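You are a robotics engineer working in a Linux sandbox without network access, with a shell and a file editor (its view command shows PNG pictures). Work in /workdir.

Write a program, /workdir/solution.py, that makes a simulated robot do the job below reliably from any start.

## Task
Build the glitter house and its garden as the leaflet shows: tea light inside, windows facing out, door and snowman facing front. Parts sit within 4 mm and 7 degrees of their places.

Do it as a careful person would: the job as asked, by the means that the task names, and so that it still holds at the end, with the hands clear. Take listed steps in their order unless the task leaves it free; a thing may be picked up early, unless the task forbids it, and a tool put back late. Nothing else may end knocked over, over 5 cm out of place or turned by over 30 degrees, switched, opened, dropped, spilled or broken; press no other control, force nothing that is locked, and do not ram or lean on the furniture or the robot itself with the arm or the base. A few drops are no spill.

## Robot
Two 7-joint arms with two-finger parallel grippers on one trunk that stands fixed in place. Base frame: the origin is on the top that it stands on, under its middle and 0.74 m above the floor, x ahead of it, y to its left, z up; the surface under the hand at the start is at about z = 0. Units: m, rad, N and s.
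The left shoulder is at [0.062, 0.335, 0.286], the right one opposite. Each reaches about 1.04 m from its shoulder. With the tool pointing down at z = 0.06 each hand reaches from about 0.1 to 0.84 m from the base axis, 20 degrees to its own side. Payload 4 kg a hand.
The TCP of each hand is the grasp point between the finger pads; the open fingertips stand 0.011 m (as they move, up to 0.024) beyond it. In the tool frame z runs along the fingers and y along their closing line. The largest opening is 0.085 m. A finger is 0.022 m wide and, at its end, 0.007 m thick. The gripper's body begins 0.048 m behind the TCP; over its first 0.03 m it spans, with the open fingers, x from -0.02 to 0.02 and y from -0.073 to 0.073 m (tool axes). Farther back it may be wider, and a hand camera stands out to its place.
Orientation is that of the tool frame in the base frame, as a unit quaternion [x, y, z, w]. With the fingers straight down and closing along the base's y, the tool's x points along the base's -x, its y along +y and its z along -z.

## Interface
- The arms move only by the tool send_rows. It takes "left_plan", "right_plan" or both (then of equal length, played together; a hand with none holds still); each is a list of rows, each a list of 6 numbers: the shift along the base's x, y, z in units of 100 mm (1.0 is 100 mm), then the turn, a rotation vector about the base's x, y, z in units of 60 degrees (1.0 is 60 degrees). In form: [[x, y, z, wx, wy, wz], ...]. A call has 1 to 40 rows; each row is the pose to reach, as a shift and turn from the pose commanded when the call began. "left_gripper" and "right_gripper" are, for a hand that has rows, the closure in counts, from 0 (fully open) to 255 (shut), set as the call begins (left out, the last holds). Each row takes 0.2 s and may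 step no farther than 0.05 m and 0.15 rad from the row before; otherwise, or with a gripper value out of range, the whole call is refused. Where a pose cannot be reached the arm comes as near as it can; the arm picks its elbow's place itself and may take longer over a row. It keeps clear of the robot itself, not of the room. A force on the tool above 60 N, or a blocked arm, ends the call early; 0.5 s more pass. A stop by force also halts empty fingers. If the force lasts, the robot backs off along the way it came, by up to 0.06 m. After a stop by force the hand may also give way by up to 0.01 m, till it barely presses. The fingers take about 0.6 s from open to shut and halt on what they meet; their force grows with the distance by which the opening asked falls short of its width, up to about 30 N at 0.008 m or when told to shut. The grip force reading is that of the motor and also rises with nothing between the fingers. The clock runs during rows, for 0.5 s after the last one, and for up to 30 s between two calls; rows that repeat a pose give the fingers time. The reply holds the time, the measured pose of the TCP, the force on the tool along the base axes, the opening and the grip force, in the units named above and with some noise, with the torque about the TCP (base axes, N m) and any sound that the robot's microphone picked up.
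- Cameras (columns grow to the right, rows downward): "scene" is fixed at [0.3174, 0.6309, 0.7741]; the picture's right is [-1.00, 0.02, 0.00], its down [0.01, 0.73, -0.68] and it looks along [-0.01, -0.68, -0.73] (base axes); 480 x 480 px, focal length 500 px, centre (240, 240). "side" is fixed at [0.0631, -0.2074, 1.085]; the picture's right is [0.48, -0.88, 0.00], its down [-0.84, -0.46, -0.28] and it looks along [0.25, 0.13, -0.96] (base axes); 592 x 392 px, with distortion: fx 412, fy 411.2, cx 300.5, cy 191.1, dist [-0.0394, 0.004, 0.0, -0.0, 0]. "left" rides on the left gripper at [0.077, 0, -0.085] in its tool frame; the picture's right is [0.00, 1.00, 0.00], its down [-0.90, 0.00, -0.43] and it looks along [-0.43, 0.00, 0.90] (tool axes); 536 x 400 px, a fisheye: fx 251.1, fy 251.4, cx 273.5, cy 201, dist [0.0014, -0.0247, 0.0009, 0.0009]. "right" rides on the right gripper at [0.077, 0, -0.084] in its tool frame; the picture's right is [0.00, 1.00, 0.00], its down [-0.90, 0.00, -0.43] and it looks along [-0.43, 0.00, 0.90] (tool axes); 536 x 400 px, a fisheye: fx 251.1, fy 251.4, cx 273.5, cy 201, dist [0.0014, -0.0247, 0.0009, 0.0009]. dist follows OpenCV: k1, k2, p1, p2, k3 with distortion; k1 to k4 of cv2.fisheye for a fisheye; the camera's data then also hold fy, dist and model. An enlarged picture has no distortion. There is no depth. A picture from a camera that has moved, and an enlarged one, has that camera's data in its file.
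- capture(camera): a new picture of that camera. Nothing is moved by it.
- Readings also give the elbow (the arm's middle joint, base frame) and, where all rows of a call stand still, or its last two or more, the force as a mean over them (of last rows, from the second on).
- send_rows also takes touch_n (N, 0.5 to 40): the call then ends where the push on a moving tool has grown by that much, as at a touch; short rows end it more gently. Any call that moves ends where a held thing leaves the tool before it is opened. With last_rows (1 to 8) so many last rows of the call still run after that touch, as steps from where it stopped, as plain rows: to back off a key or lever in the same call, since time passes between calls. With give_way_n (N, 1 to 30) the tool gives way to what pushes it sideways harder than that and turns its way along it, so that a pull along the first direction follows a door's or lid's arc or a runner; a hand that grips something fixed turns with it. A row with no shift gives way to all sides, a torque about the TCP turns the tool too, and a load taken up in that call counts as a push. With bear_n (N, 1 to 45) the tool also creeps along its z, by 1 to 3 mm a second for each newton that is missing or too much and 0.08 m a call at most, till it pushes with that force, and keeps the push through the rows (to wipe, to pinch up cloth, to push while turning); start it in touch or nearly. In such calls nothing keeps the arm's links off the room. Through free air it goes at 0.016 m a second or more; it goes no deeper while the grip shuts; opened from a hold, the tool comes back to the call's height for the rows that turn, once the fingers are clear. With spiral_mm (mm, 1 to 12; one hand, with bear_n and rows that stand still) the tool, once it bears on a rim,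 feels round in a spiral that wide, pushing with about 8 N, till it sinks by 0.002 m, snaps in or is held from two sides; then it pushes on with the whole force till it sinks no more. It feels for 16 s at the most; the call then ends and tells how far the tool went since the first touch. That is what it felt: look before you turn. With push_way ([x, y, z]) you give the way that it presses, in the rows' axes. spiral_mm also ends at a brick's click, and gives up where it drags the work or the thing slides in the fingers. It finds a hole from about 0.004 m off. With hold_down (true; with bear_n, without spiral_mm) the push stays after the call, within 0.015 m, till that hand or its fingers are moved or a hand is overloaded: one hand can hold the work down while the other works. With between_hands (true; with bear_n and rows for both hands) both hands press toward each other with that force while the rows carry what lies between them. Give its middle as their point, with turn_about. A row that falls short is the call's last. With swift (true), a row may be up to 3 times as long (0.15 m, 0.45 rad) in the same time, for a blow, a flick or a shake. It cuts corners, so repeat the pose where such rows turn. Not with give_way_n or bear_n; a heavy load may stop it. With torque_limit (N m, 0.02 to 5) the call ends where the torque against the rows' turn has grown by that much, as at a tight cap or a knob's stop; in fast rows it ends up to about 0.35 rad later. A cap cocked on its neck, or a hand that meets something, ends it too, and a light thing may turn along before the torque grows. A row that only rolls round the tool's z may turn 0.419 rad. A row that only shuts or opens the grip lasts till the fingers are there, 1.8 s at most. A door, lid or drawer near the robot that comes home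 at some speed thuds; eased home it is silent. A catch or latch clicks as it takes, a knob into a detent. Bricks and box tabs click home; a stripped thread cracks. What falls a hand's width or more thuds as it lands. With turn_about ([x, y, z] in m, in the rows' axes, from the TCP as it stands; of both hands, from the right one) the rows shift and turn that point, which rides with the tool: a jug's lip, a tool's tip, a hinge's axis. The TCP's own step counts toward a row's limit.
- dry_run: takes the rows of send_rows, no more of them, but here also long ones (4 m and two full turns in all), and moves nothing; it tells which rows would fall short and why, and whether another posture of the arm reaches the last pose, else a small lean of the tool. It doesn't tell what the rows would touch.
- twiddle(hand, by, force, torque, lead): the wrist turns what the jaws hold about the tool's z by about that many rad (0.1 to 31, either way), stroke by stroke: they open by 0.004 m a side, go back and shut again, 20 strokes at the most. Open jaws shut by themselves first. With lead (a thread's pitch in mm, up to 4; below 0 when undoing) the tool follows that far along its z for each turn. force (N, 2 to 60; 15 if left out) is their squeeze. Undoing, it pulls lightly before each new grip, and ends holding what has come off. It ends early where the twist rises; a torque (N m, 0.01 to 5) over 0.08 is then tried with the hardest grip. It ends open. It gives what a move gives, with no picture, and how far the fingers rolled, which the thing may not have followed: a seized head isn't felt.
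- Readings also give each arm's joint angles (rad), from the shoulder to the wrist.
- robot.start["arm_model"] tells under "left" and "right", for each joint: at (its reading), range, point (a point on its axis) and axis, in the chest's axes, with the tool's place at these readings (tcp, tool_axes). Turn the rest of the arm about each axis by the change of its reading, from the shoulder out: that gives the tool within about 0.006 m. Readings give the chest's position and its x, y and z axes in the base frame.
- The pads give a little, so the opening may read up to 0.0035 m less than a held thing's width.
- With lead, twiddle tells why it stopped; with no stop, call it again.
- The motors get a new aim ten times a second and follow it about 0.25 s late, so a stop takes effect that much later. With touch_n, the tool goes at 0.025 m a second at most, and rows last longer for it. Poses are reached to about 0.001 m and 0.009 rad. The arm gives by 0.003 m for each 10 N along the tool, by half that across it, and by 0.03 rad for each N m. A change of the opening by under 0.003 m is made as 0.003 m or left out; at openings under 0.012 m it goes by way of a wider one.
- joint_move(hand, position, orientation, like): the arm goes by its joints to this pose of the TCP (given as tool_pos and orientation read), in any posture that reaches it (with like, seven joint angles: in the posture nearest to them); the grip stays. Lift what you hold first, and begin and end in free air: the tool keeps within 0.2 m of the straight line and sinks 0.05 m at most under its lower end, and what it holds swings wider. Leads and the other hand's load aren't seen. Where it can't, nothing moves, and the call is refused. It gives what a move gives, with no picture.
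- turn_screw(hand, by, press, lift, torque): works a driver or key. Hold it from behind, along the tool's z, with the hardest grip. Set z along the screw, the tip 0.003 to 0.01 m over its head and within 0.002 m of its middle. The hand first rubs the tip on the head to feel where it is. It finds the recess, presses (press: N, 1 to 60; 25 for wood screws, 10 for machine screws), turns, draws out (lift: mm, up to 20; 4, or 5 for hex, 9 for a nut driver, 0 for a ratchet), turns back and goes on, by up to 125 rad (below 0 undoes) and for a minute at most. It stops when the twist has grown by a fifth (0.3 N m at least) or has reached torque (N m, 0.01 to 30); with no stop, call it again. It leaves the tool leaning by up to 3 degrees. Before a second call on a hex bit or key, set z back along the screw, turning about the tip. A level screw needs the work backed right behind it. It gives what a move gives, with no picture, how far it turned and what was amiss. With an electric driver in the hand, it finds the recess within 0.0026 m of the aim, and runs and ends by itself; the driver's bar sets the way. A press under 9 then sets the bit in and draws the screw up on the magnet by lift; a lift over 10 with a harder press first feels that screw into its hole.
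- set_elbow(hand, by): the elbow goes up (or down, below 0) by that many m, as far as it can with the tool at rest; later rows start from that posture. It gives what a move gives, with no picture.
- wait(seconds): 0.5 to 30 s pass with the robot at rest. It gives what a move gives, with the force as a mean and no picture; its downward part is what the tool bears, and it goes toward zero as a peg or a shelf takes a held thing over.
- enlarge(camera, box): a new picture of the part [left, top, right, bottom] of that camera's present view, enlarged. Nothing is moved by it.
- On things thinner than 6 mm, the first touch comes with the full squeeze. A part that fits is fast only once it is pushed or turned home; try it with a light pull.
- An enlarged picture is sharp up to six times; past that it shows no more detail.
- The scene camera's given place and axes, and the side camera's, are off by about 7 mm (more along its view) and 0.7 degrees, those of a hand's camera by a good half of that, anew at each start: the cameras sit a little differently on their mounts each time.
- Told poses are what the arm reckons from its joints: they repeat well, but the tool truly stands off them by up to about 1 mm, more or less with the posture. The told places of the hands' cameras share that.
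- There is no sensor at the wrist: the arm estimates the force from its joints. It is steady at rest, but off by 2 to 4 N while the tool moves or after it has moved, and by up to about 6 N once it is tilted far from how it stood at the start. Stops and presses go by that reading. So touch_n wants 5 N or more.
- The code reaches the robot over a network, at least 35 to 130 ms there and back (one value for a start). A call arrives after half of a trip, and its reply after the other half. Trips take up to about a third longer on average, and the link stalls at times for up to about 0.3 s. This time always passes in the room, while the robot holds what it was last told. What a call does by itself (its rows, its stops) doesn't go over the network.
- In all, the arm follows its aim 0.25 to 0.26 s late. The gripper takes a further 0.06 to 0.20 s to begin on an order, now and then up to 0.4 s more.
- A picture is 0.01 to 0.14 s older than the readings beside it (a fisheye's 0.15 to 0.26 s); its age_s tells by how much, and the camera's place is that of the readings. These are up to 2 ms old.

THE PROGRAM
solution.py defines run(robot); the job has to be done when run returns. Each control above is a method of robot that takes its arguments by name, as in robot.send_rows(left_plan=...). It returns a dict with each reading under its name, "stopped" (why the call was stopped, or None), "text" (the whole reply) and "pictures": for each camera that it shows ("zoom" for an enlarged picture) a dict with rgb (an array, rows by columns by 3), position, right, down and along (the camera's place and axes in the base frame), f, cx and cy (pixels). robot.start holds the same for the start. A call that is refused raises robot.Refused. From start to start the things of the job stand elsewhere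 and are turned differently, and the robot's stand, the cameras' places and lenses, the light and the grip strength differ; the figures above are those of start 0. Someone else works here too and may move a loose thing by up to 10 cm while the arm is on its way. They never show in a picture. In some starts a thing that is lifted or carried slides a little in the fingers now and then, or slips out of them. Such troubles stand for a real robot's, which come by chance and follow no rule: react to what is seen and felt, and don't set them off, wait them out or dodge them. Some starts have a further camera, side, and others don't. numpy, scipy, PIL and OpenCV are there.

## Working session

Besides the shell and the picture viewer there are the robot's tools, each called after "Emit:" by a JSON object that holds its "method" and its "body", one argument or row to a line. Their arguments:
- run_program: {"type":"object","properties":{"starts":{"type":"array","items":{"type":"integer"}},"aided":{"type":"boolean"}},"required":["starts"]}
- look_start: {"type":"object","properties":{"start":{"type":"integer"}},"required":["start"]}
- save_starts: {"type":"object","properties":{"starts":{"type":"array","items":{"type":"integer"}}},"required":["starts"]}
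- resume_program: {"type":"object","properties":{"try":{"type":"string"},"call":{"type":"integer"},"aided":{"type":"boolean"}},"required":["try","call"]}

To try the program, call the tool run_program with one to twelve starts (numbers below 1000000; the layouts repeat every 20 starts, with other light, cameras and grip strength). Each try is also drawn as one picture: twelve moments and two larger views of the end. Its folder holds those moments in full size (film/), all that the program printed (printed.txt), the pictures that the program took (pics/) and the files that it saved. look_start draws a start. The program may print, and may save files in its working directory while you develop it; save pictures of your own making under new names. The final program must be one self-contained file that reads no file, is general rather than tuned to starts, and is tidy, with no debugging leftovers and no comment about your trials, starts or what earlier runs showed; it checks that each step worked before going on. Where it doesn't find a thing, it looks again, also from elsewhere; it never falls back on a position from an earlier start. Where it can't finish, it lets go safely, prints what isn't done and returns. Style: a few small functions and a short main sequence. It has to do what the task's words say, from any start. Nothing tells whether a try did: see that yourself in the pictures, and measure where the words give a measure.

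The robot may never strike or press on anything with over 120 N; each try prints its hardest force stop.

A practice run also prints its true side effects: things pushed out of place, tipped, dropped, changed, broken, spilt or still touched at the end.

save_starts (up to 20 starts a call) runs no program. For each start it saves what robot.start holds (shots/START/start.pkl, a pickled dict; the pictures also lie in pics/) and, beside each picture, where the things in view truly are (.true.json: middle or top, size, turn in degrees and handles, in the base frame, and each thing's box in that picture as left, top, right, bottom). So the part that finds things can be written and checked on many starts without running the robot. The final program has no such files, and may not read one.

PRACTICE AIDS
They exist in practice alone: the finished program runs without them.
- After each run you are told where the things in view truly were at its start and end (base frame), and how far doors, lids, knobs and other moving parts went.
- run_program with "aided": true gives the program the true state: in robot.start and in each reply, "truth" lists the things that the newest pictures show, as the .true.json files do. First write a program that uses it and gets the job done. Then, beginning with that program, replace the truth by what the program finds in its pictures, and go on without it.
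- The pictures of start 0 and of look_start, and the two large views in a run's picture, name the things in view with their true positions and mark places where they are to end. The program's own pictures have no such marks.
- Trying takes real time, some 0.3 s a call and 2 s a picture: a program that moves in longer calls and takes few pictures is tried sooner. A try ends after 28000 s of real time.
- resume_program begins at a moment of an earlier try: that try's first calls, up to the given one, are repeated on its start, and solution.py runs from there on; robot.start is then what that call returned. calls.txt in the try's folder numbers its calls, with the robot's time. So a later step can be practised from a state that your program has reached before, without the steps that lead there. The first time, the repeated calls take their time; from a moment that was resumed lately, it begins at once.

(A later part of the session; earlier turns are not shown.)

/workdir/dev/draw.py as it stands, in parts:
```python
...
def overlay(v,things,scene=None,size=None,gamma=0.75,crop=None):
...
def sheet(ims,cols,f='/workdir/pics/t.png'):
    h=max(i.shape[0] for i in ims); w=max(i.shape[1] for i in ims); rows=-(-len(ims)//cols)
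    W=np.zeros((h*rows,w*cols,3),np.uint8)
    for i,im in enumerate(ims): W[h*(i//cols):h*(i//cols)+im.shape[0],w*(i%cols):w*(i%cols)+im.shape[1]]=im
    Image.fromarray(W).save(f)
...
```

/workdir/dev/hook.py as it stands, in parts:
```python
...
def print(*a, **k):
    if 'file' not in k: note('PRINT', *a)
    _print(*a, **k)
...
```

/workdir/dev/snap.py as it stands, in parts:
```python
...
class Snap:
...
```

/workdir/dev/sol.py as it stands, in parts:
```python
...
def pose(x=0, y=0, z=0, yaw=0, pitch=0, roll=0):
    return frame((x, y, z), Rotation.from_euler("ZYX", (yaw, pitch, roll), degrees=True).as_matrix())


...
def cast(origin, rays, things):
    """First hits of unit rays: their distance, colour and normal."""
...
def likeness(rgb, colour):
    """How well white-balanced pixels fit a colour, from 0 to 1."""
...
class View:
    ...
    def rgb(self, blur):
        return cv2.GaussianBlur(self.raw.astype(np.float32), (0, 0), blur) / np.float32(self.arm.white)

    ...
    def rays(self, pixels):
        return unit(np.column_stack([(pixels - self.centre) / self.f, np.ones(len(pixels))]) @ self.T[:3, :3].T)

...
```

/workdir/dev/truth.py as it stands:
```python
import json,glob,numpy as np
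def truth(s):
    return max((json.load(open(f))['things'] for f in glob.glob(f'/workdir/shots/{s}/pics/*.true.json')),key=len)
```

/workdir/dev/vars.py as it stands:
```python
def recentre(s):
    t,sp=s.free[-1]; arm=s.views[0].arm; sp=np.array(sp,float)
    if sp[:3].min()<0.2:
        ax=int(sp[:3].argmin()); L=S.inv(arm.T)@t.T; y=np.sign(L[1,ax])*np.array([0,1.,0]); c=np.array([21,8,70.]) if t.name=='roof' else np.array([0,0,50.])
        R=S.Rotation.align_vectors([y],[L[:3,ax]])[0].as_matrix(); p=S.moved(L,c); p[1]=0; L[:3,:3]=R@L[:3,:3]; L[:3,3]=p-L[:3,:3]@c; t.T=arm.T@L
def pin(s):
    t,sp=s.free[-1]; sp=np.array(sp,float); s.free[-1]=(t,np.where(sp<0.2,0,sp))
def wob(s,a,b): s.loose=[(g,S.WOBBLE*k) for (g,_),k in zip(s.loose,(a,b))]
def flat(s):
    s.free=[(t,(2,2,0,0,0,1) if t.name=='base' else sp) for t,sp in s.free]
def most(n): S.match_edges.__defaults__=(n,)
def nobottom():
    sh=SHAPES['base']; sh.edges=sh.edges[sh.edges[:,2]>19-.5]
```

```bash
cd /workdir; cat src/g_planning.py src/h_building.py; cat dev/hook.py dev/build.py dev/ed.py dev/lg.sh
```

```text
# ---------------------------------------------------------------- choosing grips

PLAY, BACK_OFF, LIFT, MEETING_HEIGHT = 12.0, 60.0, 22.0, 290.0
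Plan = namedtuple("Plan", "arm grip support seat giver", defaults=[None])


def hand_pose(plan, height=0):
    """The pose of the hand that holds the part at a height over the plan's seat."""
    return plan.support.T @ pose(z=height) @ plan.seat @ plan.grip.T


def hover_height(plan, part, obstacles):
    """The least height over the seat from which on the part and the hand are clear of everything."""
    hand = Hand(plan.arm, plan.grip.width, obstacles, (part.shape, inv(plan.grip.T)))
    clear = [hand.clearance(hand_pose(plan, height), 5) >= 5 for height in range(8, 160, 3)]
    return next((8 + 3 * k for k in range(len(clear)) if all(clear[k:k + 10])), 160)


class Planner:
    """Finds the arm, grip and seat for a part that leave the most room and strain the least."""

    def __init__(self, cell, part):
        self.cell, self.part, self.rooms = cell, part, {}
        self.holder = part.carrier if part.carrier in cell.arms else None
        self.obstacles = {arm: cell.obstacles(arm, part, self.holder) for arm in cell.arms}

    def tightness(self, arm, width, T):
        """A cost for the want of room round a grip at the pose T: open, and shut on the way straight up."""
        key = arm, width, *np.round(T[:3] * (50, 50, 50, 1)).flat
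        if key not in self.rooms:
            least, shut = Hand(arm, width + PLAY, self.obstacles[arm]).clearance(T, 8), Hand(arm, width, self.obstacles[arm])
            for rise in range(0, 60, 12):
                least = shut.clearance(shifted(T, rise * UP), least) if least > 1 else 0
            self.rooms[key] = least
        return 60 / self.rooms[key] - 60 / 8 if self.rooms[key] > 1 else np.inf

    def tight_at_start(self, plan):
        return 0 if self.holder else self.tightness(plan.arm, plan.grip.width, self.part.T @ plan.grip.T)

    def tight_at_end(self, plan):
        return self.tightness(plan.arm, plan.grip.width, hand_pose(plan))

    def takes(self, grips):
        """The ways to take the part as it is now, as cost, arm and grip."""
        if self.holder:
            return [(0, self.holder, Grip(inv(self.part.local), self.holder.width, 0))]
        grips = [grip._replace(T=self.part.level() @ grip.T) for grip in grips]
        return [(grip.cost + arm.effort(self.part.T @ grip.T), arm, grip) for arm in self.cell.arms for grip in grips]

    def plans(self, takes, support, seats):
        plans = [(cost + 4 * k * (len(seats) < 5), Plan(arm, grip, support, seat))
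                 for cost, arm, grip in takes if cost < np.inf for k, seat in enumerate(seats)]
        return [(cost + plan.arm.effort(hand_pose(plan)), plan) for cost, plan in plans]

    def workable(self, plan):
        """Whether the arm has a clear way to the part, on to the seat and out again."""
        arm, grip, part, obstacles = plan.arm, plan.grip, self.part, self.obstacles[plan.arm]
        rest, seat = plan.giver.seat if plan.giver else part.T, plan.support.T @ plan.seat
        hover, loaded = hover_height(plan, part, obstacles), Hand(arm, grip.width, obstacles, (part.shape, inv(grip.T)))
        start, over, low, goal = rest @ grip.T, *(hand_pose(plan, height) for height in (hover + BACK_OFF, hover, 0))

        def empty(place):
            return Hand(arm, grip.width + PLAY, obstacles + [Thing(part.name, part.shape, place)])

        there = [start] if arm is self.holder else next(empty(rest).routes(arm.T, start), None)
        across = there and loaded.passes(arm.line(over, low, 15), 3) and next(loaded.routes(shifted(start, LIFT * UP), over), None)
        out = across and list(itertools.islice(empty(seat).ways_out(goal), 1))
        return out and arm.reaches(there + across + [goal] + out)

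    def best(self, grips, support, seats, *penalties):
        ranked = best_first(self.plans(self.takes(grips), support, seats), self.tight_at_start, self.tight_at_end, *penalties)
        return next(filter(self.workable, itertools.islice(ranked, 20)), None)

    def direct(self):
        return self.best(self.part.grips, self.part.support, self.part.seats)

    def dead_end(self, plan):
        """A cost that bars a stopover from which the part cannot go straight to its seat."""
        key = plan.seat.tobytes()
        if key not in self.rooms:
            onward = copy.copy(self)
            onward.part, onward.holder = copy.copy(self.part), None
            onward.part.put(plan.support.T @ plan.seat)
            self.rooms[key] = 0 if onward.direct() else np.inf
        return self.rooms[key]

    def by_stopover(self):
        grips = self.part.grips + self.part.spare_grips
        return next(filter(None, (self.best(grips, *stopover, self.dead_end) for stopover in self.cell.stopovers(self.part))), None)

    def meetings(self, give, take):
        """Pairs of a cost and the taker's plan, for poses in which one hand can hold the part out to the other."""
        a, b = give.grip.T, take.grip.T
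        giving, taking = (hand_shape(round(plan.grip.width + PLAY)) for plan in (give, take))
        between = [inv(a) @ b @ pose(z=-back) for back in (0, 20, 40)]
        if angle(a[:3, 2], b[:3, 2]) < 55 or any(min(giving.distance(taking, T, 6), taking.distance(giving, inv(T), 6)) < 6 for T in between):
            return []
        up, left = -unit(a[:3, 2] + b[:3, 2]), unit(b[:3, 2] - a[:3, 2]) * give.arm.sign
        upright = frame((0, 0, 0), np.array([np.cross(left, up), left, up])) @ frame(-(a[:3, 3] + b[:3, 3]) / 2)
        seats = [pose(x, y, MEETING_HEIGHT, yaw, pitch) @ upright
                 for x, y, yaw, pitch in itertools.product((260, 380), (-120, 0, 120), (0, -30, 30), (0, -30))]
        costs = [give.arm.effort(seat @ a) + take.arm.effort(seat @ b) for seat in seats]
        return [(costs[k], take._replace(giver=give._replace(seat=seats[k]))) for k in np.argsort(costs)[:2]]

    def handed_over(self):
        part, pairs = self.part, []
        gives = [(cost, Plan(arm, grip, self.cell.table, None)) for cost, arm, grip in self.takes(part.spare_grips + part.grips)]
        for arm in self.cell.arms:
            own = list(itertools.islice(best_first([(c, p) for c, p in gives if p.arm is not arm], self.tight_at_start), 8))
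            seated = self.plans([(grip.cost, arm, grip) for grip in part.grips * bool(own)], part.support, part.seats)
            for k, take in enumerate(itertools.islice(best_first(seated, self.tight_at_end), 12)):
                pairs += [(cost + 2 * j + k + self.tight_at_start(give) + self.tight_at_end(take) + give.arm.effort(part.T @ give.grip.T), plan)
                          for j, give in enumerate(own) for cost, plan in self.meetings(give, take)]
        return next((p for p in itertools.islice(best_first(pairs), 20) if self.workable(p.giver) and self.workable(p)), None)

    def choose(self):
        """Straight to the seat if that can be done; else to a place where it can be gripped anew, or by way of the other hand."""
        return self.direct() or self.by_stopover() or self.handed_over()


# ---------------------------------------------------------------- building

DITHER = [(1.4, 0), (-1.4, 0), (0, 1), (0, -1)]  # where to try next when a part catches on the rim of its slot


class Builder(Cell):
    """Takes the parts to their seats."""

    def free_spots(self, part):
        """Places on the table between the arms, the roomiest first."""
        others = [t for t in self.scene + trunk() if t is not part]
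        return sorted(itertools.product(range(130, 500, 30), range(-240, 241, 40)), key=lambda spot: 0.2 * spot[0] + 0.1 * abs(spot[1])
                      - min(t.shape.distance(part.shape, inv(t.T) @ pose(*spot, 20), 90) for t in others))

    def stopovers(self, part):
        """Supports, and seats on them, from which a part can be gripped anew."""
        if part.rack:
            yield part.rack, [slot @ pose(yaw=turn) for slot in part.rack_slots for turn in (0, 180)]
            return
        spots = self.free_spots(part)[:2]
        for tilt, _ in part.rests[:1 + part.rolls]:
            turns = np.array([pose(yaw=yaw, roll=tilt) @ pose(yaw=90) @ inv(part.level()) for yaw in range(0, 360, 30)])[:, :3, :3]
            yield self.table, [T for spot in spots for T in set_down(part.shape, turns, np.tile(spot, (len(turns), 1)), [])]

    def carry(self, arm, goal, gap=None):
        if not self.travel(arm, goal, gap):
            raise Trouble("there is no clear way")

    def pick(self, part, plan):
        """Takes a part from where it rests, or from the other hand."""
        arm, grip, giver = plan.arm, plan.grip, plan.giver and plan.giver.arm
        way = self.hand(arm, grip.width + PLAY).retreat(part.T @ grip.T)
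        self.carry(arm, shifted(part.T @ grip.T, way * BACK_OFF), grip.width + PLAY)
        self.check(part, [self.view(a, part.middle(), part.shape.radius + 25) for a in (arm, giver) if a])
        goal = part.T @ grip.T @ pose(z=grip.dip)
        arm.go(arm.line(arm.T, shifted(goal, way * (BACK_OFF - 15))))
        arm.glide(goal, 10)
        arm.width = grip.width
        if not arm.holds():
            self.let_go(arm)
            raise Lost(part)
        part.put(arm.T @ inv(grip.T @ pose(z=grip.dip)), arm)
        if giver:
            self.let_go(giver)
            self.park(giver)
        arm.go(arm.line(arm.T, shifted(arm.T, LIFT * UP), 6))

    def let_go(self, arm):
        arm.fingers(arm.width + PLAY)
        arm.go(arm.line(arm.T, shifted(arm.T, self.hand(arm).retreat(arm.T) * BACK_OFF), 12))

    def measure(self, part, plan):
        """Fits the part, and what it is to sit on, to what both hands see."""
        focus = (part.middle() + moved(plan.support.T @ plan.seat, part.shape.middle) + part.T[:3, 3]) / 3
        radius = 0.8 * (part.shape.radius + norm(part.middle() - focus) + 30)
        views = [self.view(arm, focus, radius) for arm in (plan.arm, self.other(plan.arm))]
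        free = [(t, (0.5, 0.5, 0.5, 2, 2, 0.5) if t.carrier else (2, 2, 1, 0.1, 0.1, 1))
                for t in (plan.support.carrier, plan.support) if t not in (None, self.table)]
        closing = np.round(np.abs(plan.grip.T[:3, 1]))
        free.append((part, np.r_[4 - 4 * closing, 5 * closing] if part.carrier is plan.arm and not part.rolls else part.freedom))
        missed = track(views, free, self.scene, [(views[:1], WOBBLE), (views[1:], WOBBLE * 1.5)])
        if missed:
            raise Lost(missed)

    def aim(self, part, plan, height, aside):
        """Holds the part over its seat, by eye."""
        arm = plan.arm
        for _ in range(3):
            self.measure(part, plan)
            goal, end = (plan.support.T @ pose(z=h) @ plan.seat @ pose(*aside) for h in (height, 0))
            end = end @ inv(part.local)
            if turn_between(part.T, goal) > 20 or arm.strain(end) > 1.1 or Hand(arm, arm.gap, self.obstacles(arm, self.other(arm))).clearance(end, 0) < -1:
                raise Trouble("it has shifted too far in the hand")
            off = norm(moved(goal, part.shape.outline) - moved(part.T, part.shape.outline), axis=1).max()
            arm.glide(goal @ inv(part.local), 6)
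            if off < 2.5:
                return

    def lower(self, part, plan, height, target):
        """Takes the part straight down from one height over its seat to another, and tries again where it catches."""
        arm = plan.arm
        for aside in [(0, 0), *DITHER]:
            self.aim(part, plan, height, aside)
            above = arm.T
            if not arm.follow(arm.line(above, shifted(above, plan.support.T[:3, 2] * (target - height)), 3), touch_n=8) and target > 0:
                return
            if not arm.holds():
                raise Lost(part)
            self.measure(part, plan)
            if part.offset(plan.support, pose(z=target) @ plan.seat)[0] < 2.5:
                return
            arm.go(arm.line(arm.T, above, 6))
        raise Lost(plan.support) if plan.support is not self.table else Trouble("it does not come to rest")

    def place(self, part, plan):
        arm = plan.arm
        plan = plan._replace(grip=plan.grip._replace(T=inv(part.local)))
        hover = hover_height(plan, part, self.obstacles(arm))
        self.carry(arm, hand_pose(plan, hover + BACK_OFF))
        if plan.support is not self.table:
            board = plan.support.carrier or plan.support
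            self.check(board, [self.view(arm, hand_pose(plan)[:3, 3], 120)])
        high = arm.T
        try:
            arm.go(arm.line(high, hand_pose(plan, hover), 15))
            hands = [Thing("hand", hand_shape(round(arm.gap)), hand_pose(plan, height)) for height in (0, hover)]
            watcher = self.face(Thing(part.name, part.shape, plan.support.T @ plan.seat), [self.other(arm)],
                                part.watched_from[-1:], hands + arm.parts()[1:], arm.T[:3, 1])
            part.watched_from.append(watcher.camera())
            heights = [hover, *(h for h in part.pauses if h < hover - 10), -0.3]
            for height, target in zip(heights, heights[1:]):
                self.lower(part, plan, height, target)
        except Trouble:
            arm.follow(arm.line(arm.T, shifted(arm.T, UP * (high - arm.T)[2, 3]), 6))
            raise
        part.put(part.T)
        self.let_go(arm)
        self.measure(part, plan)
        part.settle()

    def move(self, part):
        """Takes a part to its seat, or a step toward that. Tells whether there was a way."""
        self.park(*self.arms)
        plan = Planner(self, part).choose()
        if plan and plan.giver:
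            if part.carrier is not plan.giver.arm:
                self.pick(part, plan.giver)
            self.carry(plan.giver.arm, hand_pose(plan.giver))
        if plan:
            if part.carrier is not plan.arm:
                self.pick(part, plan)
            self.place(part, plan)
        return bool(plan)

    def install(self, part):
        """Brings a part to its seat, and tries again where a step fails."""
        for _ in range(10):
            try:
                if part.carrier in self.arms and not part.carrier.holds():
                    part.put(shifted(part.T, UP * (20 - part.middle()[2])))
                    self.lost = part
                if self.lost and self.lost.carrier not in self.arms:
                    self.find_again(self.lost)
                self.lost = None
                if part.carrier is part.support and part.seated():
                    return
                if not self.move(part):
                    raise Stuck(f"there is no way to grip the {part.name}")
            except Lost as missing:
                self.lost = missing.args[0]
            except Trouble as trouble:
                print(f"{part.name}: {trouble}")
        raise Stuck(f"the {part.name} does not get to its place")

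    def inspect(self):
        """Looks the finished model over from three sides. Returns a thing that is not in its place, if there is one."""
        views = []
        for _ in range(3):
            views.append(self.look_at(self.base, 0, views))
        if track(views, [(self.base, self.base.freedom)], self.scene, [([view], WOBBLE) for view in views[1:]]):
            return self.base
        for part in self.parts:
            if sum(len(visible_edges(view, part, self.scene, 500)[0]) for view in views) > 60:
                if track(views, [(part, part.freedom)], self.scene) or not part.seated():
                    return part
        return None

    def finish(self, arm):
        """Lays down what a hand still holds, and takes it out of the way."""
        part = self.load(arm)
        if part:
            self.carry(arm, shifted(arm.T, np.r_[self.free_spots(part)[0], part.shape.radius + 20] - part.middle()))
            arm.follow(arm.line(arm.T, shifted(arm.T, -UP * self.hand(arm).lowest(arm.T)), 4), touch_n=8)
            part.put(part.T)
            self.let_go(arm)
        self.park(arm)


def run(robot):
    builder = Builder(robot)
    try:
        builder.survey()
        for _ in range(3):
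            for part in builder.parts:
                builder.install(part)
            builder.lost = builder.inspect()
            if not builder.lost:
                break
        else:
            raise Stuck(f"the {builder.lost.name} does not stay in its place")
    except (Trouble, Stuck) as trouble:
        missing = [part.name for part in builder.parts if part.carrier is not part.support or part is builder.lost]
        print(f"Stopped, as {trouble}. Not in place: {', '.join(missing)}.")
    for arm in builder.arms:
        try:
            builder.finish(arm)
        except Trouble as trouble:
            print(f"The {arm.side} hand is not clear, as {trouble}.")


# ---- development hook: logs only
import pickle, sys, time, traceback
LOG, SNAPS, STATE = open('log.txt', 'w'), [], {'t': 0, 'n': 0, 'truth': {}, 'cell': None}
NAMES = {'tea light': 'battery tea light', 'roof': 'house roof', 'base': 'snowy base', 'left wall': 'side wall', 'right wall': 'side wall', 'left fence': 'picket fence', 'right fence': 'picket fence'}
def note(*a): print(f"{STATE['n']:4d} {STATE['t']:6.1f}", *a, file=LOG, flush=True)
def v6(T): return np.round(np.r_[T[:3, 3], Rotation.from_matrix(T[:3, :3]).as_rotvec(degrees=True)], 1).tolist()
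def true_off(t):
    name = NAMES.get(t.name, t.name.replace('left ', '').replace('right ', ''))
    c = [q for q in STATE['truth'] if q['name'] == name]
    if not c: return ''
    m = moved(t.T, t.shape.middle * ((0, 0, 1) if 'head' in name else 1)); q = min(c, key=lambda q: norm(np.array(q['centre']) * 1000 - m))
    return f"true{np.round(np.array(q['centre']) * 1000 - m, 1).tolist()} y{q['yaw']}/{np.degrees(np.arctan2(t.T[1, 0], t.T[0, 0])):.0f} t{q['tilt']}/{angle(t.T[:3, 2], UP):.1f}"
_call = Arm.call
def call(self, control, **k):
    try: r = _call(self, control, **k)
    except Trouble as e: note('REFUSED', str(e)[:200]); raise
    STATE['n'] += 1; STATE['t'] = r.get('t', STATE['t'])
    if control == 'enlarge': STATE['truth'] = r.get('truth', {})
    if control == 'dry_run' and 'fall short' in r['text']: note('  dry:', r['text'][:170])
    if control in ('send_rows', 'joint_move'):
        s = self.side; snd = [l for l in r['text'].split('\n') if 'sound' in l or 'hear' in l]
        rows = k.get(s + '_plan')
        if rows:
            w = np.array(rows[-1]); G = frame(self.T[:3, 3] + w[:3] * 100, Rotation.from_rotvec(w[3:] * np.pi / 3).as_matrix() @ self.T[:3, :3])
            A = frame(np.array(r[s + '_tool_pos']) * 1000, Rotation.from_quat(r[s + '_orientation']).as_matrix())
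            if not r['stopped'] and (norm((G - A)[:3, 3]) > 3 or turn_between(G, A) > 2): note('  SHORT', np.round((A - G)[:3, 3], 1), round(turn_between(G, A), 1), np.round(np.degrees(r[s + '_joint angles'])), len(rows))
        if r['stopped'] or snd or 'touch_n' in k or k.get(s + '_gripper') == 255 or control == 'joint_move':
            note(' ', control, s, 'gap', round(r[s + '_finger_gap'] * 1000, 1), 'F', r[s + '_force'], 'z', round(r[s + '_tool_pos'][2] * 1000, 1), r['stopped'] or '', snd or '')
    return r
Arm.call = call
def snap(label, views, free, scene, windows, loose):
    things = list(scene) + [t for t, _ in free if t not in scene]
    vs = [dict(jpg=cv2.imencode('.jpg', v.raw, [1, 96, cv2.IMWRITE_JPEG_SAMPLING_FACTOR, cv2.IMWRITE_JPEG_SAMPLING_FACTOR_444])[1], told=v.told, local=v.local, mount=v.mount, f=v.f, centre=v.centre, side=v.arm.side, white=v.arm.white, state=getattr(v, 'state', None)) for v in views]
    SNAPS.append(dict(truth=STATE['truth'], label=label, n=STATE['n'], views=vs, things=[(t.name, t.T, t.carrier.name if isinstance(t.carrier, Thing) else None) for t in things],
                      free=[(t.name, s) for t, s in free], windows=windows, loose=[([views.index(v) for v in g], s) for g, s in loose]))
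_view = Cell.view
def view(self, *a):
    v = _view(self, *a); v.state = [(b.T, b.gap, b.elbow) for b in self.arms]; STATE['cell'] = self; return v
Cell.view = view
_refine = refine
def refine(views, free, scene, windows=(5, 2.5, 1.2, 0.6), loose=()):
    fr = sys._getframe(1)
    while fr.f_code.co_name in ('fit', 'track'): fr = fr.f_back
    label = fr.f_code.co_name.replace('fit_closely', 'examine'); before = [t.T for t, _ in free]; cams = [g[0].T for g, _ in loose]
    new = not (SNAPS and STATE.get('last') is views[-1])
    if new and (len(views) < 5 or label == 'calibrate'): snap(label, views, free, scene, windows, loose)
    STATE['last'] = views[-1]
    out = _refine(views, free, scene, windows, loose)
    p = free[-1][0]; rel = ''
    if label == 'measure':
        plan = fr.f_locals['plan']; w = v6(inv(plan.support.T @ plan.seat) @ p.T); rel = f' seat{w[:5] if p.round else w}'
    if label == 'locate_camera': note('camera', v6(inv(views[0].told) @ views[0].local), round(out[0], 2))
    elif label != 'examine': note(f'#{len(SNAPS) - 1}', label + '!WIDE' * (windows[0] == 15), ' | '.join(f"{t.name} {s:.2f}" + (f" d{v6(inv(b) @ t.T)} {true_off(t)}" if t is p else f" {true_off(t).split(' y')[0]}") for (t, _), b, s in zip(free, before, out)) + rel)
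    else: STATE.setdefault('edges', []).append(round(float(out[-1]), 2))
    return out
def logged(cls, name, text):
    old = getattr(cls, name)
    def new(self, *a, **k):
        try: r = old(self, *a, **k)
        except Trouble as e: note(name, 'RAISED', type(e).__name__, getattr(e.args[0], 'name', e.args[0])); raise
        note(name, text(self, r, *a)); return r
    setattr(cls, name, new)
logged(Cell, 'spot', lambda s, r, t, *a: f'{t.name} {r:.2f} {v6(t.T)}')
logged(Cell, 'fit_closely', lambda s, r, t, v: f"#{len(SNAPS) - 1} examine {t.name} {max(STATE.pop('edges'))} {len(v)}v {r} col {colour_fit(t, v, s.scene):.2f} {v6(t.T)} {true_off(t)}")
def plan_text(t, p):
    if not p: return f'{t.name} NONE'
    rest = p.giver.seat if p.giver else t.T
    return (f"HANDOVER [{plan_text(t, p.giver)}] " if p.giver else '') + f"{t.name} {p.arm.side} on {p.support.name} lean {angle((rest @ p.grip.T)[:3, 2], -UP):.0f}/{angle((p.support.T @ p.seat @ p.grip.T)[:3, 2], -UP):.0f} grip {np.round(moved(p.grip.T, UP * (fingertip(p.grip.width) - 11))).tolist()}"
logged(Planner, 'choose', lambda s, p: plan_text(s.part, p))
logged(Builder, 'inspect', lambda s, r: r and r.name)
logged(Builder, 'lower', lambda s, r, t, p, h, g: f'{h}->{g}')
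logged(Builder, 'pick', lambda s, r, t, p: t.name)
logged(Builder, 'place', lambda s, r, t, p: t.name)
logged(Builder, 'install', lambda s, r, t: f'{t.name} DONE off {np.round(min(t.offset(t.support, q) for q in t.seats), 1).tolist()}')
_print = print
def print(*a, **k):
    if 'file' not in k: note('PRINT', *a)
    _print(*a, **k)
logged(Cell, 'find_again', lambda s, r, t: t.name)
_run = run
def run(robot):
    t0 = time.time()
    try: _run(robot)
    except Exception: note(traceback.format_exc()); print(traceback.format_exc()[-400:])
    finally:
        pickle.dump(SNAPS, open('snaps.pkl', 'wb')); note('END real', round(time.time() - t0), 'cpu', round(time.process_time()))
import glob,sys
src=''.join(open(f).read() for f in sorted(glob.glob('/workdir/src/*.py')))
open('/workdir/dev/sol.py','w').write(src)
extra=''.join(open(f).read() for f in sys.argv[2:])
if len(sys.argv)>1: open('/workdir/solution.py','w').write(src+extra)
def sub(f,a,b,n=1):
    f=f if '/' in f else [p for p in __import__('glob').glob('/workdir/src/*.py') if p.split('/')[-1].startswith(f)][0]
    s=open(f).read(); assert a in s,(f,a); open(f,'w').write(s.replace(a,b) if n==0 else s.replace(a,b,n))
def between(f,a,b,new):
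    f=f if '/' in f else [p for p in __import__('glob').glob('/workdir/src/*.py') if p.split('/')[-1].startswith(f)][0]
    s=open(f).read(); i=s.index(a); j=s.index(b,i+1) if b else len(s); open(f,'w').write(s[:i]+new+s[j:])
# dev/lg.sh RUN from-pattern count : compact log excerpt
grep -m1 -A${3:-20} -- "$2" runs/$1/log.txt | sed -e 's/, /,/g' -e 's/-0\.0\b/0/g' -e 's/\b0\.0\b/0/g' -e 's/send_rows //' -e 's/measure //' -e 's/  */ /g' -e 's/; the commanded pose.*//' -e 's/stopped in row/row/' | cut -c1-${4:-230}
```

```bash
cd /workdir; ls runs | tail -30; bash dev/lg.sh 015_start36 "spot roof" 30 190; cat dev/snap.py
```

```text
011_start13
011_start15
011_start3
011_start7
012_start1
012_start13
012_start15
012_start3
012_start7
012_start8
013_start1
013_start13
013_start3
013_start7
013_start8
014_start18
015_start21
015_start23
015_start25
015_start28
015_start36
015_start37
015_start38
015_start39
016_start21
017_start21
018_start21
019_start21
020_start21
021_start21
 51 77.6 spot roof 0.39 [276.2,166.3,7.8,1.4,7.3,-93.4]
 51 77.6 spot tea light 0.57 [153.6,299.8,18.6,2.1,2.1,-77.8]
 51 77.6 spot snowman body 0.34 [454.3,233.5,26.9,39.9,130.0,75.4]
 51 77.6 spot snowman head 0.39 [246.2,-345.8,0.6,5.1,-1.2,30.8]
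 54 115.0 joint_move right gap 85.1 F [1.0,0,-0.1] z 330.3 
 57 118.0 fit_closely #3 examine roof 0.24 1v False col 0.36 [306.5,188.4,60.1,-4.1,-144.6,34.5] true[65.3,-448.2,19.3] y-32.0/169 t11/139.0
 62 125.7 fit_closely #4 examine roof 0.13 2v False col 0.00 [276.3,166.8,8.3,4.4,6.6,-93.4] true[73.8,-437.9,0.7] y-32.0/-94 t11/7.0
 70 137.0 spot roof 0.34 [300.6,79.0,44.6,-0.9,-131.1,-0.6]
 73 141.7 fit_closely #5 examine roof 0.2 1v False col 0.00 [233.0,66.0,64.6,-125.6,29.6,-44.7] true[91.0,-362.6,6.2] y-32.0/-38 t11/122.8
 77 150.3 fit_closely #6 examine roof 0.12 2v False col 0.00 [234.3,66.0,66.6,-130.8,27.0,-38.7] true[93.0,-363.0,7.4] y-32.0/-32 t11/128.3
 77 150.3 spot roof 0.32 [316.0,119.7,57.2,100.5,-78.6,11.2]
 80 154.8 fit_closely #7 examine roof 0.24 1v False col 0.24 [276.8,75.7,50.9,-100.6,-108.0,-65.2] true[63.0,-381.0,23.5] y-32.0/106 t11/129.0
 83 161.2 fit_closely #8 examine roof 0.13 2v False col 0.00 [265.7,82.6,55.2,-142.5,-12.1,-48.3] true[64.1,-379.0,21.3] y-32.0/-1 t11/133.1
 83 161.2 spot roof 0.35 [315.1,36.9,57.4,-95.7,-82.3,-9.1]
 86 166.1 fit_closely #9 examine roof 0.26 1v False col 0.36 [338.4,77.3,71.7,-105.5,-106.7,48.4] true[38.9,-347.5,7.3] y-32.0/94 t11/138.1
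 92 179.2 fit_closely #10 examine roof 0.18 2v False col 0.00 [336.4,77.4,63.3,-98.0,-101.6,85.0] true[45.4,-334.5,3.5] y-32.0/107 t11/116.2
 139 243.3 spot roof 0.36 [276.0,166.1,6.9,1.1,6.4,-93.6]
 142 254.1 joint_move right gap 85.1 F [0.9,-0.8,1.6] z 330.1 
 145 257.1 fit_closely #11 examine roof 0.18 1v False col 0.38 [308.6,185.1,55.1,-6.1,-136.3,23.5] true[69.3,-450.5,22.0] y-32.0/166 t11/134.2
 150 264.8 fit_closely #12 examine roof 0.13 2v False col 0.44 [300.8,144.8,52.5,15.5,-132.2,-17.4] true[79.7,-426.2,23.4] y-32.0/-157 t11/132.0
 150 264.8 spot roof 0.30 [257.6,105.2,66.0,-5.3,-152.3,-9.9]
 153 276.6 fit_closely #13 examine roof 0.2 1v False col 0.67 [242.3,148.9,64.4,141.8,-17.4,23.5] true[99.8,-400.7,15.5] y-32.0/-7 t11/140.3
 156 282.2 fit_closely #14 examine roof 0.11 2v False col 0.00 [257.8,105.6,66.6,-4.0,-151.4,-9.8] true[112.1,-387.0,17.5] y-32.0/179 t11/150.8
 156 282.2 spot roof 0.32 [287.9,146.4,13.0,10.1,11.5,-88.0]
 162 299.2 fit_closely #15 examine roof 0.19 1v False col 0.27 [306.7,154.7,61.1,-3.5,-143.1,31.7] true[66.3,-415.6,18.1] y-32.0/169 t11/138.5
 167 306.9 fit_closely #16 examine roof 0.21 2v False col 0.00 [304.5,158.5,60.5,106.4,-106.8,28.2] true[49.3,-412.2,21.9] y-32.0/-89 t11/146.1
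 167 306.9 find_again RAISED Trouble the roof is nowhere to be seen
 167 306.9 PRINT Stopped,as the roof is nowhere to be seen. Not in place: tea light,back wall,door wall,left wall,right wall,roof,left green tree half,right green tree half,left teal tree ha
 169 311.8 END real 412 cpu 69
from draw import *
import pickle,glob,functools
class R: start=pickle.load(open('/workdir/shots/0/start.pkl','rb'))
CELL=S.Cell(R)
SHAPES={t.name:t.shape for t in [CELL.base,*CELL.racks,*CELL.parts,CELL.table]}
SHAPES.update({'leaflet':S.leaflet_shape(),'tray':S.Shape([(S.UNKNOWN,S.box((-141,141),(-123,123),(0,70)))],10),'room wall':S.Shape([(S.CREAM,S.box((0,50),(-900,900),(0,700)))])})
@functools.lru_cache(20)
def snaps(run): return pickle.load(open(glob.glob(f'/workdir/runs/{run}/snaps.pkl')[0],'rb'))
class Snap:
    def __init__(s,run,k):
        d=s.d=snaps(run)[k]; s.label=d['label']; s.views=[]; arms={h:S.Arm(R,h) for h in('left','right')}
        for q in d['views']:
            for a,(T,g,e) in zip(arms.values(),q['state']): a.T,a.gap,a.elbow=T,g,e
            v=S.View.__new__(S.View); v.raw=cv2.imdecode(q['jpg'],1); v.f,v.centre=q['f'],q['centre']
            if 'axes' in q: v.told=arms[q['side']].T; v.mount=S.inv(v.told)@q['told']@S.frame((0,0,0),q['axes']); v.local=q['T']@S.frame((0,0,0),q['axes'])@S.inv(v.mount)
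            else: v.told,v.mount,v.local=q['told'],q['mount'],q['local']
            v.size=np.array(v.raw.shape[1::-1])
            v.arm=arms[q['side']]; v.arm.white=q['white']; v.robot_parts=[p for a in arms.values() for p in a.parts()]+S.trunk(); v.state=q['state']; s.views.append(v)
        s.arms=arms; s.by={n:S.Thing(n,SHAPES[n],T) for n,T,c in d['things']}
        for p in CELL.parts:
            if p.name in s.by: s.by[p.name].rests,s.by[p.name].freedom,s.by[p.name].round=p.rests,p.freedom,p.round
        for n,T,c in d['things']:
            if c in s.by: s.by[n].put(T,s.by[c])
        s.scene=list(s.by.values()); s.free=[(s.by[n],sp) for n,sp in d['free']]; s.loose=[([s.views[i] for i in g],sp) for g,sp in d['loose']]; s.windows=d['windows']
    def refine(s): return S.refine(s.views,s.free,s.scene,s.windows,s.loose)
    def show(s,size=760,things=None,crop=None,plain=False): return [overlay(v,[] if plain else things or [t for t,_ in s.free],s.scene,size,crop=crop) for v in s.views]
def zoom(v,things,scene,point,r,size=500,gamma=0.75):
    c=v.project(np.array(point,float)); k=size/(2*r*v.scale(np.array(point)))
    M=np.array([[-k,0,size/2+k*c[0]],[0,-k,size/2+k*c[1]]]); im=cv2.warpAffine((255*(v.raw/255.)**gamma).astype(np.uint8),M,(size,size),flags=cv2.INTER_CUBIC)
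    for t in things:
        for q in S.visible_edges(v,t,scene,4000)[1]: cv2.circle(im,tuple(np.round((M@np.r_[q,1])*16).astype(int).tolist()),20,(0,255,255),-1,cv2.LINE_AA,4)
    return im
if __name__=='__main__':
    ims=[]
    for a in sys.argv[2:]:
        run,k=(sys.argv[1],a) if ':' not in a else a.split(':')
        s=Snap(run,int(k)); print(s.label,np.round(s.refine(),2)); ims+=s.show(760 if len(sys.argv)<4 else 500)
    sheet(ims,2 if len(ims)<3 else 4 if len(ims)>6 or len(ims)==4 else 3)
```

```bash
cd /workdir; ls runs/015_start36; ls runs/015_start36/pics | head -40 | tr '\n' ' '; bash dev/lg.sh 015_start36 "camera" 22 200
```

```text
calls.txt
film
film.png
log.txt
pics
printed.txt
snaps.pkl
solution.py
000_left.json 000_left.png 000_right.json 000_right.png 000_scene.json 000_scene.png 000_side.json 000_side.png 001_zoom.json 001_zoom.png 005_zoom.json 005_zoom.png 011_zoom.json 011_zoom.png 015_zoom.json 015_zoom.png 018_zoom.json 018_zoom.png 022_zoom.json 022_zoom.png 025_zoom.json 025_zoom.png 029_zoom.json 029_zoom.png 032_zoom.json 032_zoom.png 039_zoom.json 039_zoom.png 043_zoom.json 043_zoom.png 047_zoom.json 047_zoom.png 050_zoom.json 050_zoom.png 054_zoom.json 054_zoom.png 057_zoom.json 057_zoom.png 061_zoom.json 061_zoom.png  1 0 camera [0.5,-0.4,5.4,0,0,0] 0.79
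 3 6.5 joint_move left gap 85.1 F [0.4,1.2,-0.4] z 330.2 
 4 6.5 camera [2.2,-3.2,0.5,0,0,0] 0.78
 6 19.7 joint_move right gap 85.1 F [0.3,1.9,-1.7] z 329.6 
 30 52.3 joint_move left gap 85.1 F [-0.6,-0.5,-1.2] z 329.6 
 51 77.6 spot base 0.65 [478.6,77.3,0,0,0,-98.0]
 51 77.6 #2 calibrate base 0.35 d[2.0,-1.0,0,0,0,0.3] true[-226.4,2.6,0.1] y-93.0/-98 t0/0
 51 77.6 #2 calibrate base 0.35 d[0.1,0,0,0,0,0] true[-226.4,2.7,0.1] y-93.0/-98 t0/0
 51 77.6 spot leaflet 0.53 [520.5,137.8,0,0,0,-84.1]
 51 77.6 #2 mark_surroundings leaflet 0.24 d[11.8,5.8,0,0,0,2.4] 
 51 77.6 spot tray 0.41 [230.2,-548.0,0,0,0,-103.1]
 51 77.6 #2 mark_surroundings tray 0.33 d[-10.7,-3.9,0,0,0,13.5] 
 51 77.6 spot tree rack 0.18 [236.6,-196.7,0,0,0,-90.0]
 51 77.6 #2 survey tree rack 0.38 d[-2.5,2.2,0,0,0,-0.1] 
 51 77.6 spot wall rack 0.19 [238.8,392.7,0,0,0,-90.3]
 51 77.6 #2 survey wall rack 0.54 d[-1.7,0.4,0,0,0,-0.3] 
 51 77.6 spot roof 0.39 [276.2,166.3,7.8,1.4,7.3,-93.4]
 51 77.6 spot tea light 0.57 [153.6,299.8,18.6,2.1,2.1,-77.8]
 51 77.6 spot snowman body 0.34 [454.3,233.5,26.9,39.9,130.0,75.4]
 51 77.6 spot snowman head 0.39 [246.2,-345.8,0.6,5.1,-1.2,30.8]
 54 115.0 joint_move right gap 85.1 F [1.0,0,-0.1] z 330.3 
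 57 118.0 fit_closely #3 examine roof 0.24 1v False col 0.36 [306.5,188.4,60.1,-4.1,-144.6,34.5] true[65.3,-448.2,19.3] y-32.0/169 t11/139.0
 62 125.7 fit_closely #4 examine roof 0.13 2v False col 0.00 [276.3,166.8,8.3,4.4,6.6,-93.4] true[73.8,-437.9,0.7] y-32.0/-94 t11/7.0
```

```bash
cd /workdir/dev; cat draw.py; cat > z.py <<'E'
from snap import *
s=Snap('015_start36',2)
sheet([overlay(v,[s.by['base']],s.scene,330) for v in s.views],5)
E
OMP_NUM_THREADS=1 python3 z.py; cat surv.py
```

```text
import sys; sys.path.insert(0,'/workdir/dev')
import sol as S, numpy as np, cv2, json
from PIL import Image
def overlay(v,things,scene=None,size=None,gamma=0.75,crop=None):
    k=2; im=cv2.resize((255*(v.raw/255.)**gamma).astype(np.uint8),None,fx=k,fy=k,interpolation=cv2.INTER_CUBIC)
    for t in things:
        p,px,n,a,b=S.visible_edges(v,t,list(scene or things)+([t] if scene and t not in scene else []),4000)
        for q in px: cv2.circle(im,(int(round((q[0]*k+0.5)*16)),int(round((q[1]*k+0.5)*16))),14,(0,255,255),-1,cv2.LINE_AA,4)
    if crop is not None:
        c=v.project(crop.middle())*k; r=int(crop.shape.radius*v.scale(crop.middle())*k*1.15)
        im=cv2.getRectSubPix(im,(2*r,2*r),(float(c[0]),float(c[1])))
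    im=np.ascontiguousarray(im[::-1,::-1])
    return cv2.resize(im,(size,size*im.shape[0]//im.shape[1]),interpolation=cv2.INTER_AREA) if size else im
def sheet(ims,cols,f='/workdir/pics/t.png'):
    h=max(i.shape[0] for i in ims); w=max(i.shape[1] for i in ims); rows=-(-len(ims)//cols)
    W=np.zeros((h*rows,w*cols,3),np.uint8)
    for i,im in enumerate(ims): W[h*(i//cols):h*(i//cols)+im.shape[0],w*(i%cols):w*(i%cols)+im.shape[1]]=im
    Image.fromarray(W).save(f)
def load(f):
    p=json.load(open(f.replace('.png','.json'))); p['rgb']=np.array(Image.open(f).convert('RGB')); return p
def vec(T):
    return np.round(np.r_[T[:3,3],np.degrees(S.Rotation.from_matrix(T[:3,:3]).as_rotvec())],2)
np.set_printoptions(suppress=True,linewidth=200)
from draw import *
from truth import truth
import pickle,time
STARTS=[41,42,44,45,46,49,50,52,54,56,58,59]
def survey(s):
    log,start=pickle.load(open(f'/workdir/runs/010_start{s}/log.pkl','rb'))
    class R: pass
    R.start=start
    arms={h:S.Arm(R,h) for h in('left','right')}; views=[]
    for side,p,st in log:
        for a,(T,g,e) in zip(arms.values(),st): a.T,a.gap,a.elbow=T,g,e
        views.append(S.View(p,arms[side],[q for a in arms.values() for q in a.parts()]+(S.trunk() if hasattr(S,'trunk') else [])))
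    return arms,views
def outline(v,things,size=536,gamma=0.75,k=2):
    g=np.stack(np.meshgrid(np.arange(0,536,k),np.arange(0,536,k)),-1).reshape(-1,2).astype(float)
    r,c,n=S.cast(v.T[:3,3],v.rays(g),things); m=cv2.resize(c.reshape(536//k,-1).astype(np.uint8),(536,536),interpolation=cv2.INTER_NEAREST)
    im=(255*(v.raw/255.)**gamma).astype(np.uint8); im[cv2.Canny(m*18,5,10)>0]=(0,255,255)
    return cv2.resize(np.ascontiguousarray(im[::-1,::-1]),(size,size),interpolation=cv2.INTER_AREA)
```

View /workdir/pics/t.png

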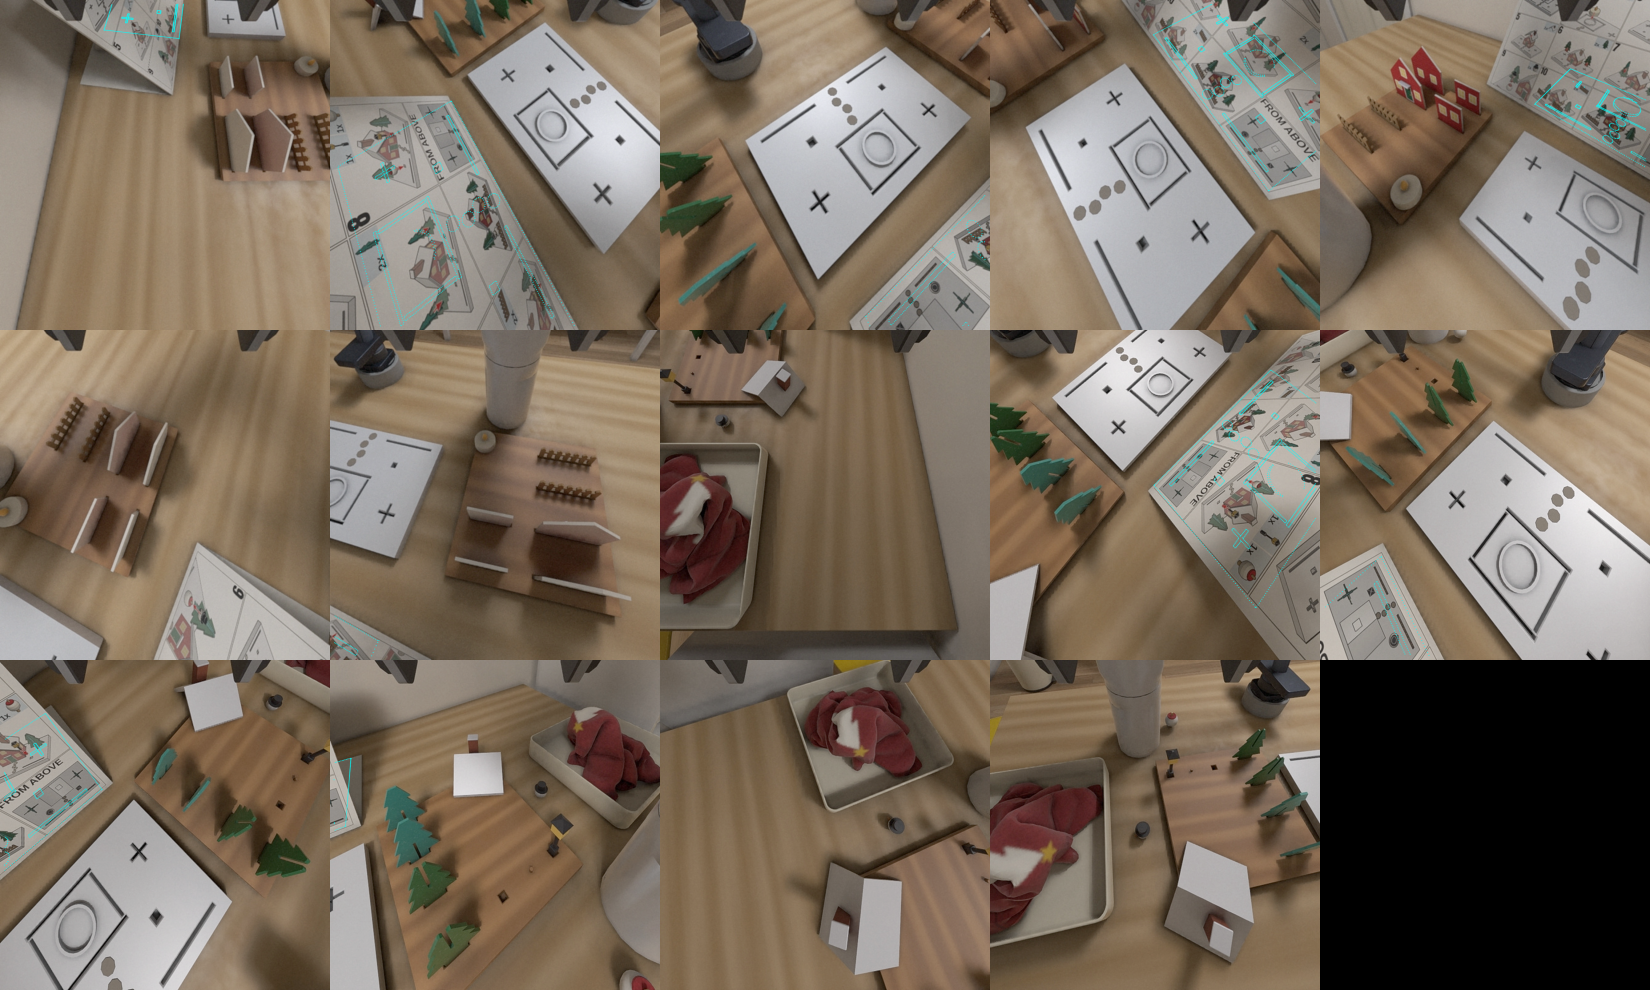

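```bash
cd /workdir/dev; cat > z.py <<'E'
from snap import *
import glob
for run in sorted(glob.glob('/workdir/runs/015_*')):
    run=run.split('/')[-1]; s=Snap(run,2); b=s.by['base']
    if run.endswith('36'): b.T=S.pose(252,80,0,-93)
    out=[]
    for v in s.views:
        px=np.mgrid[:530:6,:530:6].reshape(2,-1).T
        _,c,n=S.cast(v.T[:3,3],v.rays(px),[b,*v.robot_parts]); rgb=v.rgb(0.7)[px[:,1],px[:,0]]
        t=rgb[(c==S.UNKNOWN)&(S.likeness(rgb,S.UNKNOWN)>0.02)]+0.03; w=rgb[(c==S.WHITE)&(n[:,2]>.9)]+.03
        f=lambda t: np.log(np.median(t/t[:,1:2],axis=0))[[0,2]] if len(t)>200 else [np.nan]*2
        out.append([*f(t),*f(w),np.median(w[:,1]) if len(w)>200 else np.nan])
    out=np.array(out); print(run,'table',np.round(np.nanmin(out[:,:2],0),2),np.round(np.nanmax(out[:,:2],0),2),'white',np.round(np.nanmin(out[:,2:],0),2),np.round(np.nanmax(out[:,2:],0),2))
E
OMP_NUM_THREADS=1 python3 z.py; cat evalm.py | head -40
```

```text
015_start21 table [ 0.19 -0.34] [ 0.22 -0.29] white [-0.   -0.03  0.72] [0.03 0.   1.1 ]
015_start23 table [ 0.18 -0.34] [ 0.22 -0.29] white [-0.   -0.03  0.77] [0.03 0.   1.08]
015_start25 table [ 0.19 -0.34] [ 0.23 -0.3 ] white [ 0.   -0.04  0.75] [0.04 0.   1.03]
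015_start28 table [ 0.19 -0.34] [ 0.22 -0.3 ] white [-0.   -0.03  0.8 ] [ 0.01 -0.    1.02]
015_start36 table [ 0.2  -0.35] [ 0.22 -0.31] white [ 0.   -0.01  0.88] [ 0.01 -0.    1.04]
015_start37 table [ 0.19 -0.34] [ 0.22 -0.3 ] white [-0.   -0.02  0.84] [ 0.01 -0.    1.04]
015_start38 table [ 0.2  -0.35] [ 0.23 -0.31] white [ 0.03 -0.09  0.6 ] [ 0.06 -0.07  0.76]
015_start39 table [ 0.19 -0.34] [ 0.22 -0.3 ] white [-0.   -0.01  0.9 ] [ 0.01 -0.    1.07]
# relative error of measure() against the truth, with the new calibration
from pads import *
from snap import snaps
from multiprocessing import Pool
TR=pickle.load(open('truth013.pkl','rb'))
def calib(run):
    s=Snap(run,0); st=int(run.split('start')[1]); C={}
    for side in('left','right'):
        v,arm=start_view(st,side); S.refine([v],[(S.Thing('pads',S.pads_shape(arm.gap),arm.T),np.zeros(6))],[],(12,8,4,2,1,.6),[([v],(6,6,6,0,0,0))])
        for w in s.views:
            if w.arm.side==side: w.local=w.told@S.inv(v.told)@v.local
    for w in((12,8,4,2),(2,1,.6)): sh=S.refine(s.views,s.free,s.scene,w,[(g,(0,0,0,.5,.5,.5)) for g,_ in s.loose])
    return {g[0].arm.side:S.inv(g[0].told)@g[0].local for g,_ in s.loose},s.by['base'].T,sh
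def mid(t): return S.moved(t.T,t.shape.middle*((0,0,1) if 'head' in t.name else (1,1,23/23.9) if 'fence' in t.name else 1))
exec(open("vars.py").read())
def one(a):
    run,var=a; C,B,sh=CAL[run]; out=[]
    for k,tr in TR[run].items():
        s=Snap(run,k)
        for v in s.views: v.local=v.told@C[v.arm.side]
        s.by['base'].T=B
        if var: exec(var)
        sh=s.refine(); e=[tr[n]-mid(s.by[n]) for n in tr]
        out.append((list(tr)[1],run[9:],k,e[1]-e[0],e[0],sh[-1],[vec(S.inv(v.told@C[v.arm.side])@v.local) for v in s.views]))
    return out
if __name__=='__main__':
    try: CAL=pickle.load(open('/tmp/cal.pkl','rb'))
    except Exception:
        with Pool(2) as p: CAL=dict(zip(TR,p.map(calib,TR)))
        pickle.dump(CAL,open('/tmp/cal.pkl','wb'))
        for r,(C,B,sh) in CAL.items(): print(r,[vec(c) for c in C.values()],vec(B)[:2],np.round(sh,2))
    for var in sys.argv[1:] or ['']:
        with Pool(2) as p: R=sum(p.map(one,[(r,var) for r in TR]),[])
        E=np.array([r[3] for r in R]); h=S.norm(E[:,:2],axis=1)
        print(var,'\n rms',np.sqrt((E**2).mean(0)).round(2),'mean',E.mean(0).round(2),'>1.2:',(h>1.2).sum(),'>1.6:',(h>1.6).sum(),'of',len(R),'base',np.array([r[4] for r in R]).std(0).round(2),'wobble',np.array([r[6] for r in R]).std(0).round(2).tolist())
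        print('  ',*[f'{r[0][:10]} {r[1]}#{r[2]}:{r[3].round(1).tolist()}'.replace(', ',',') for r,q in zip(R,h) if q>1.45])
```

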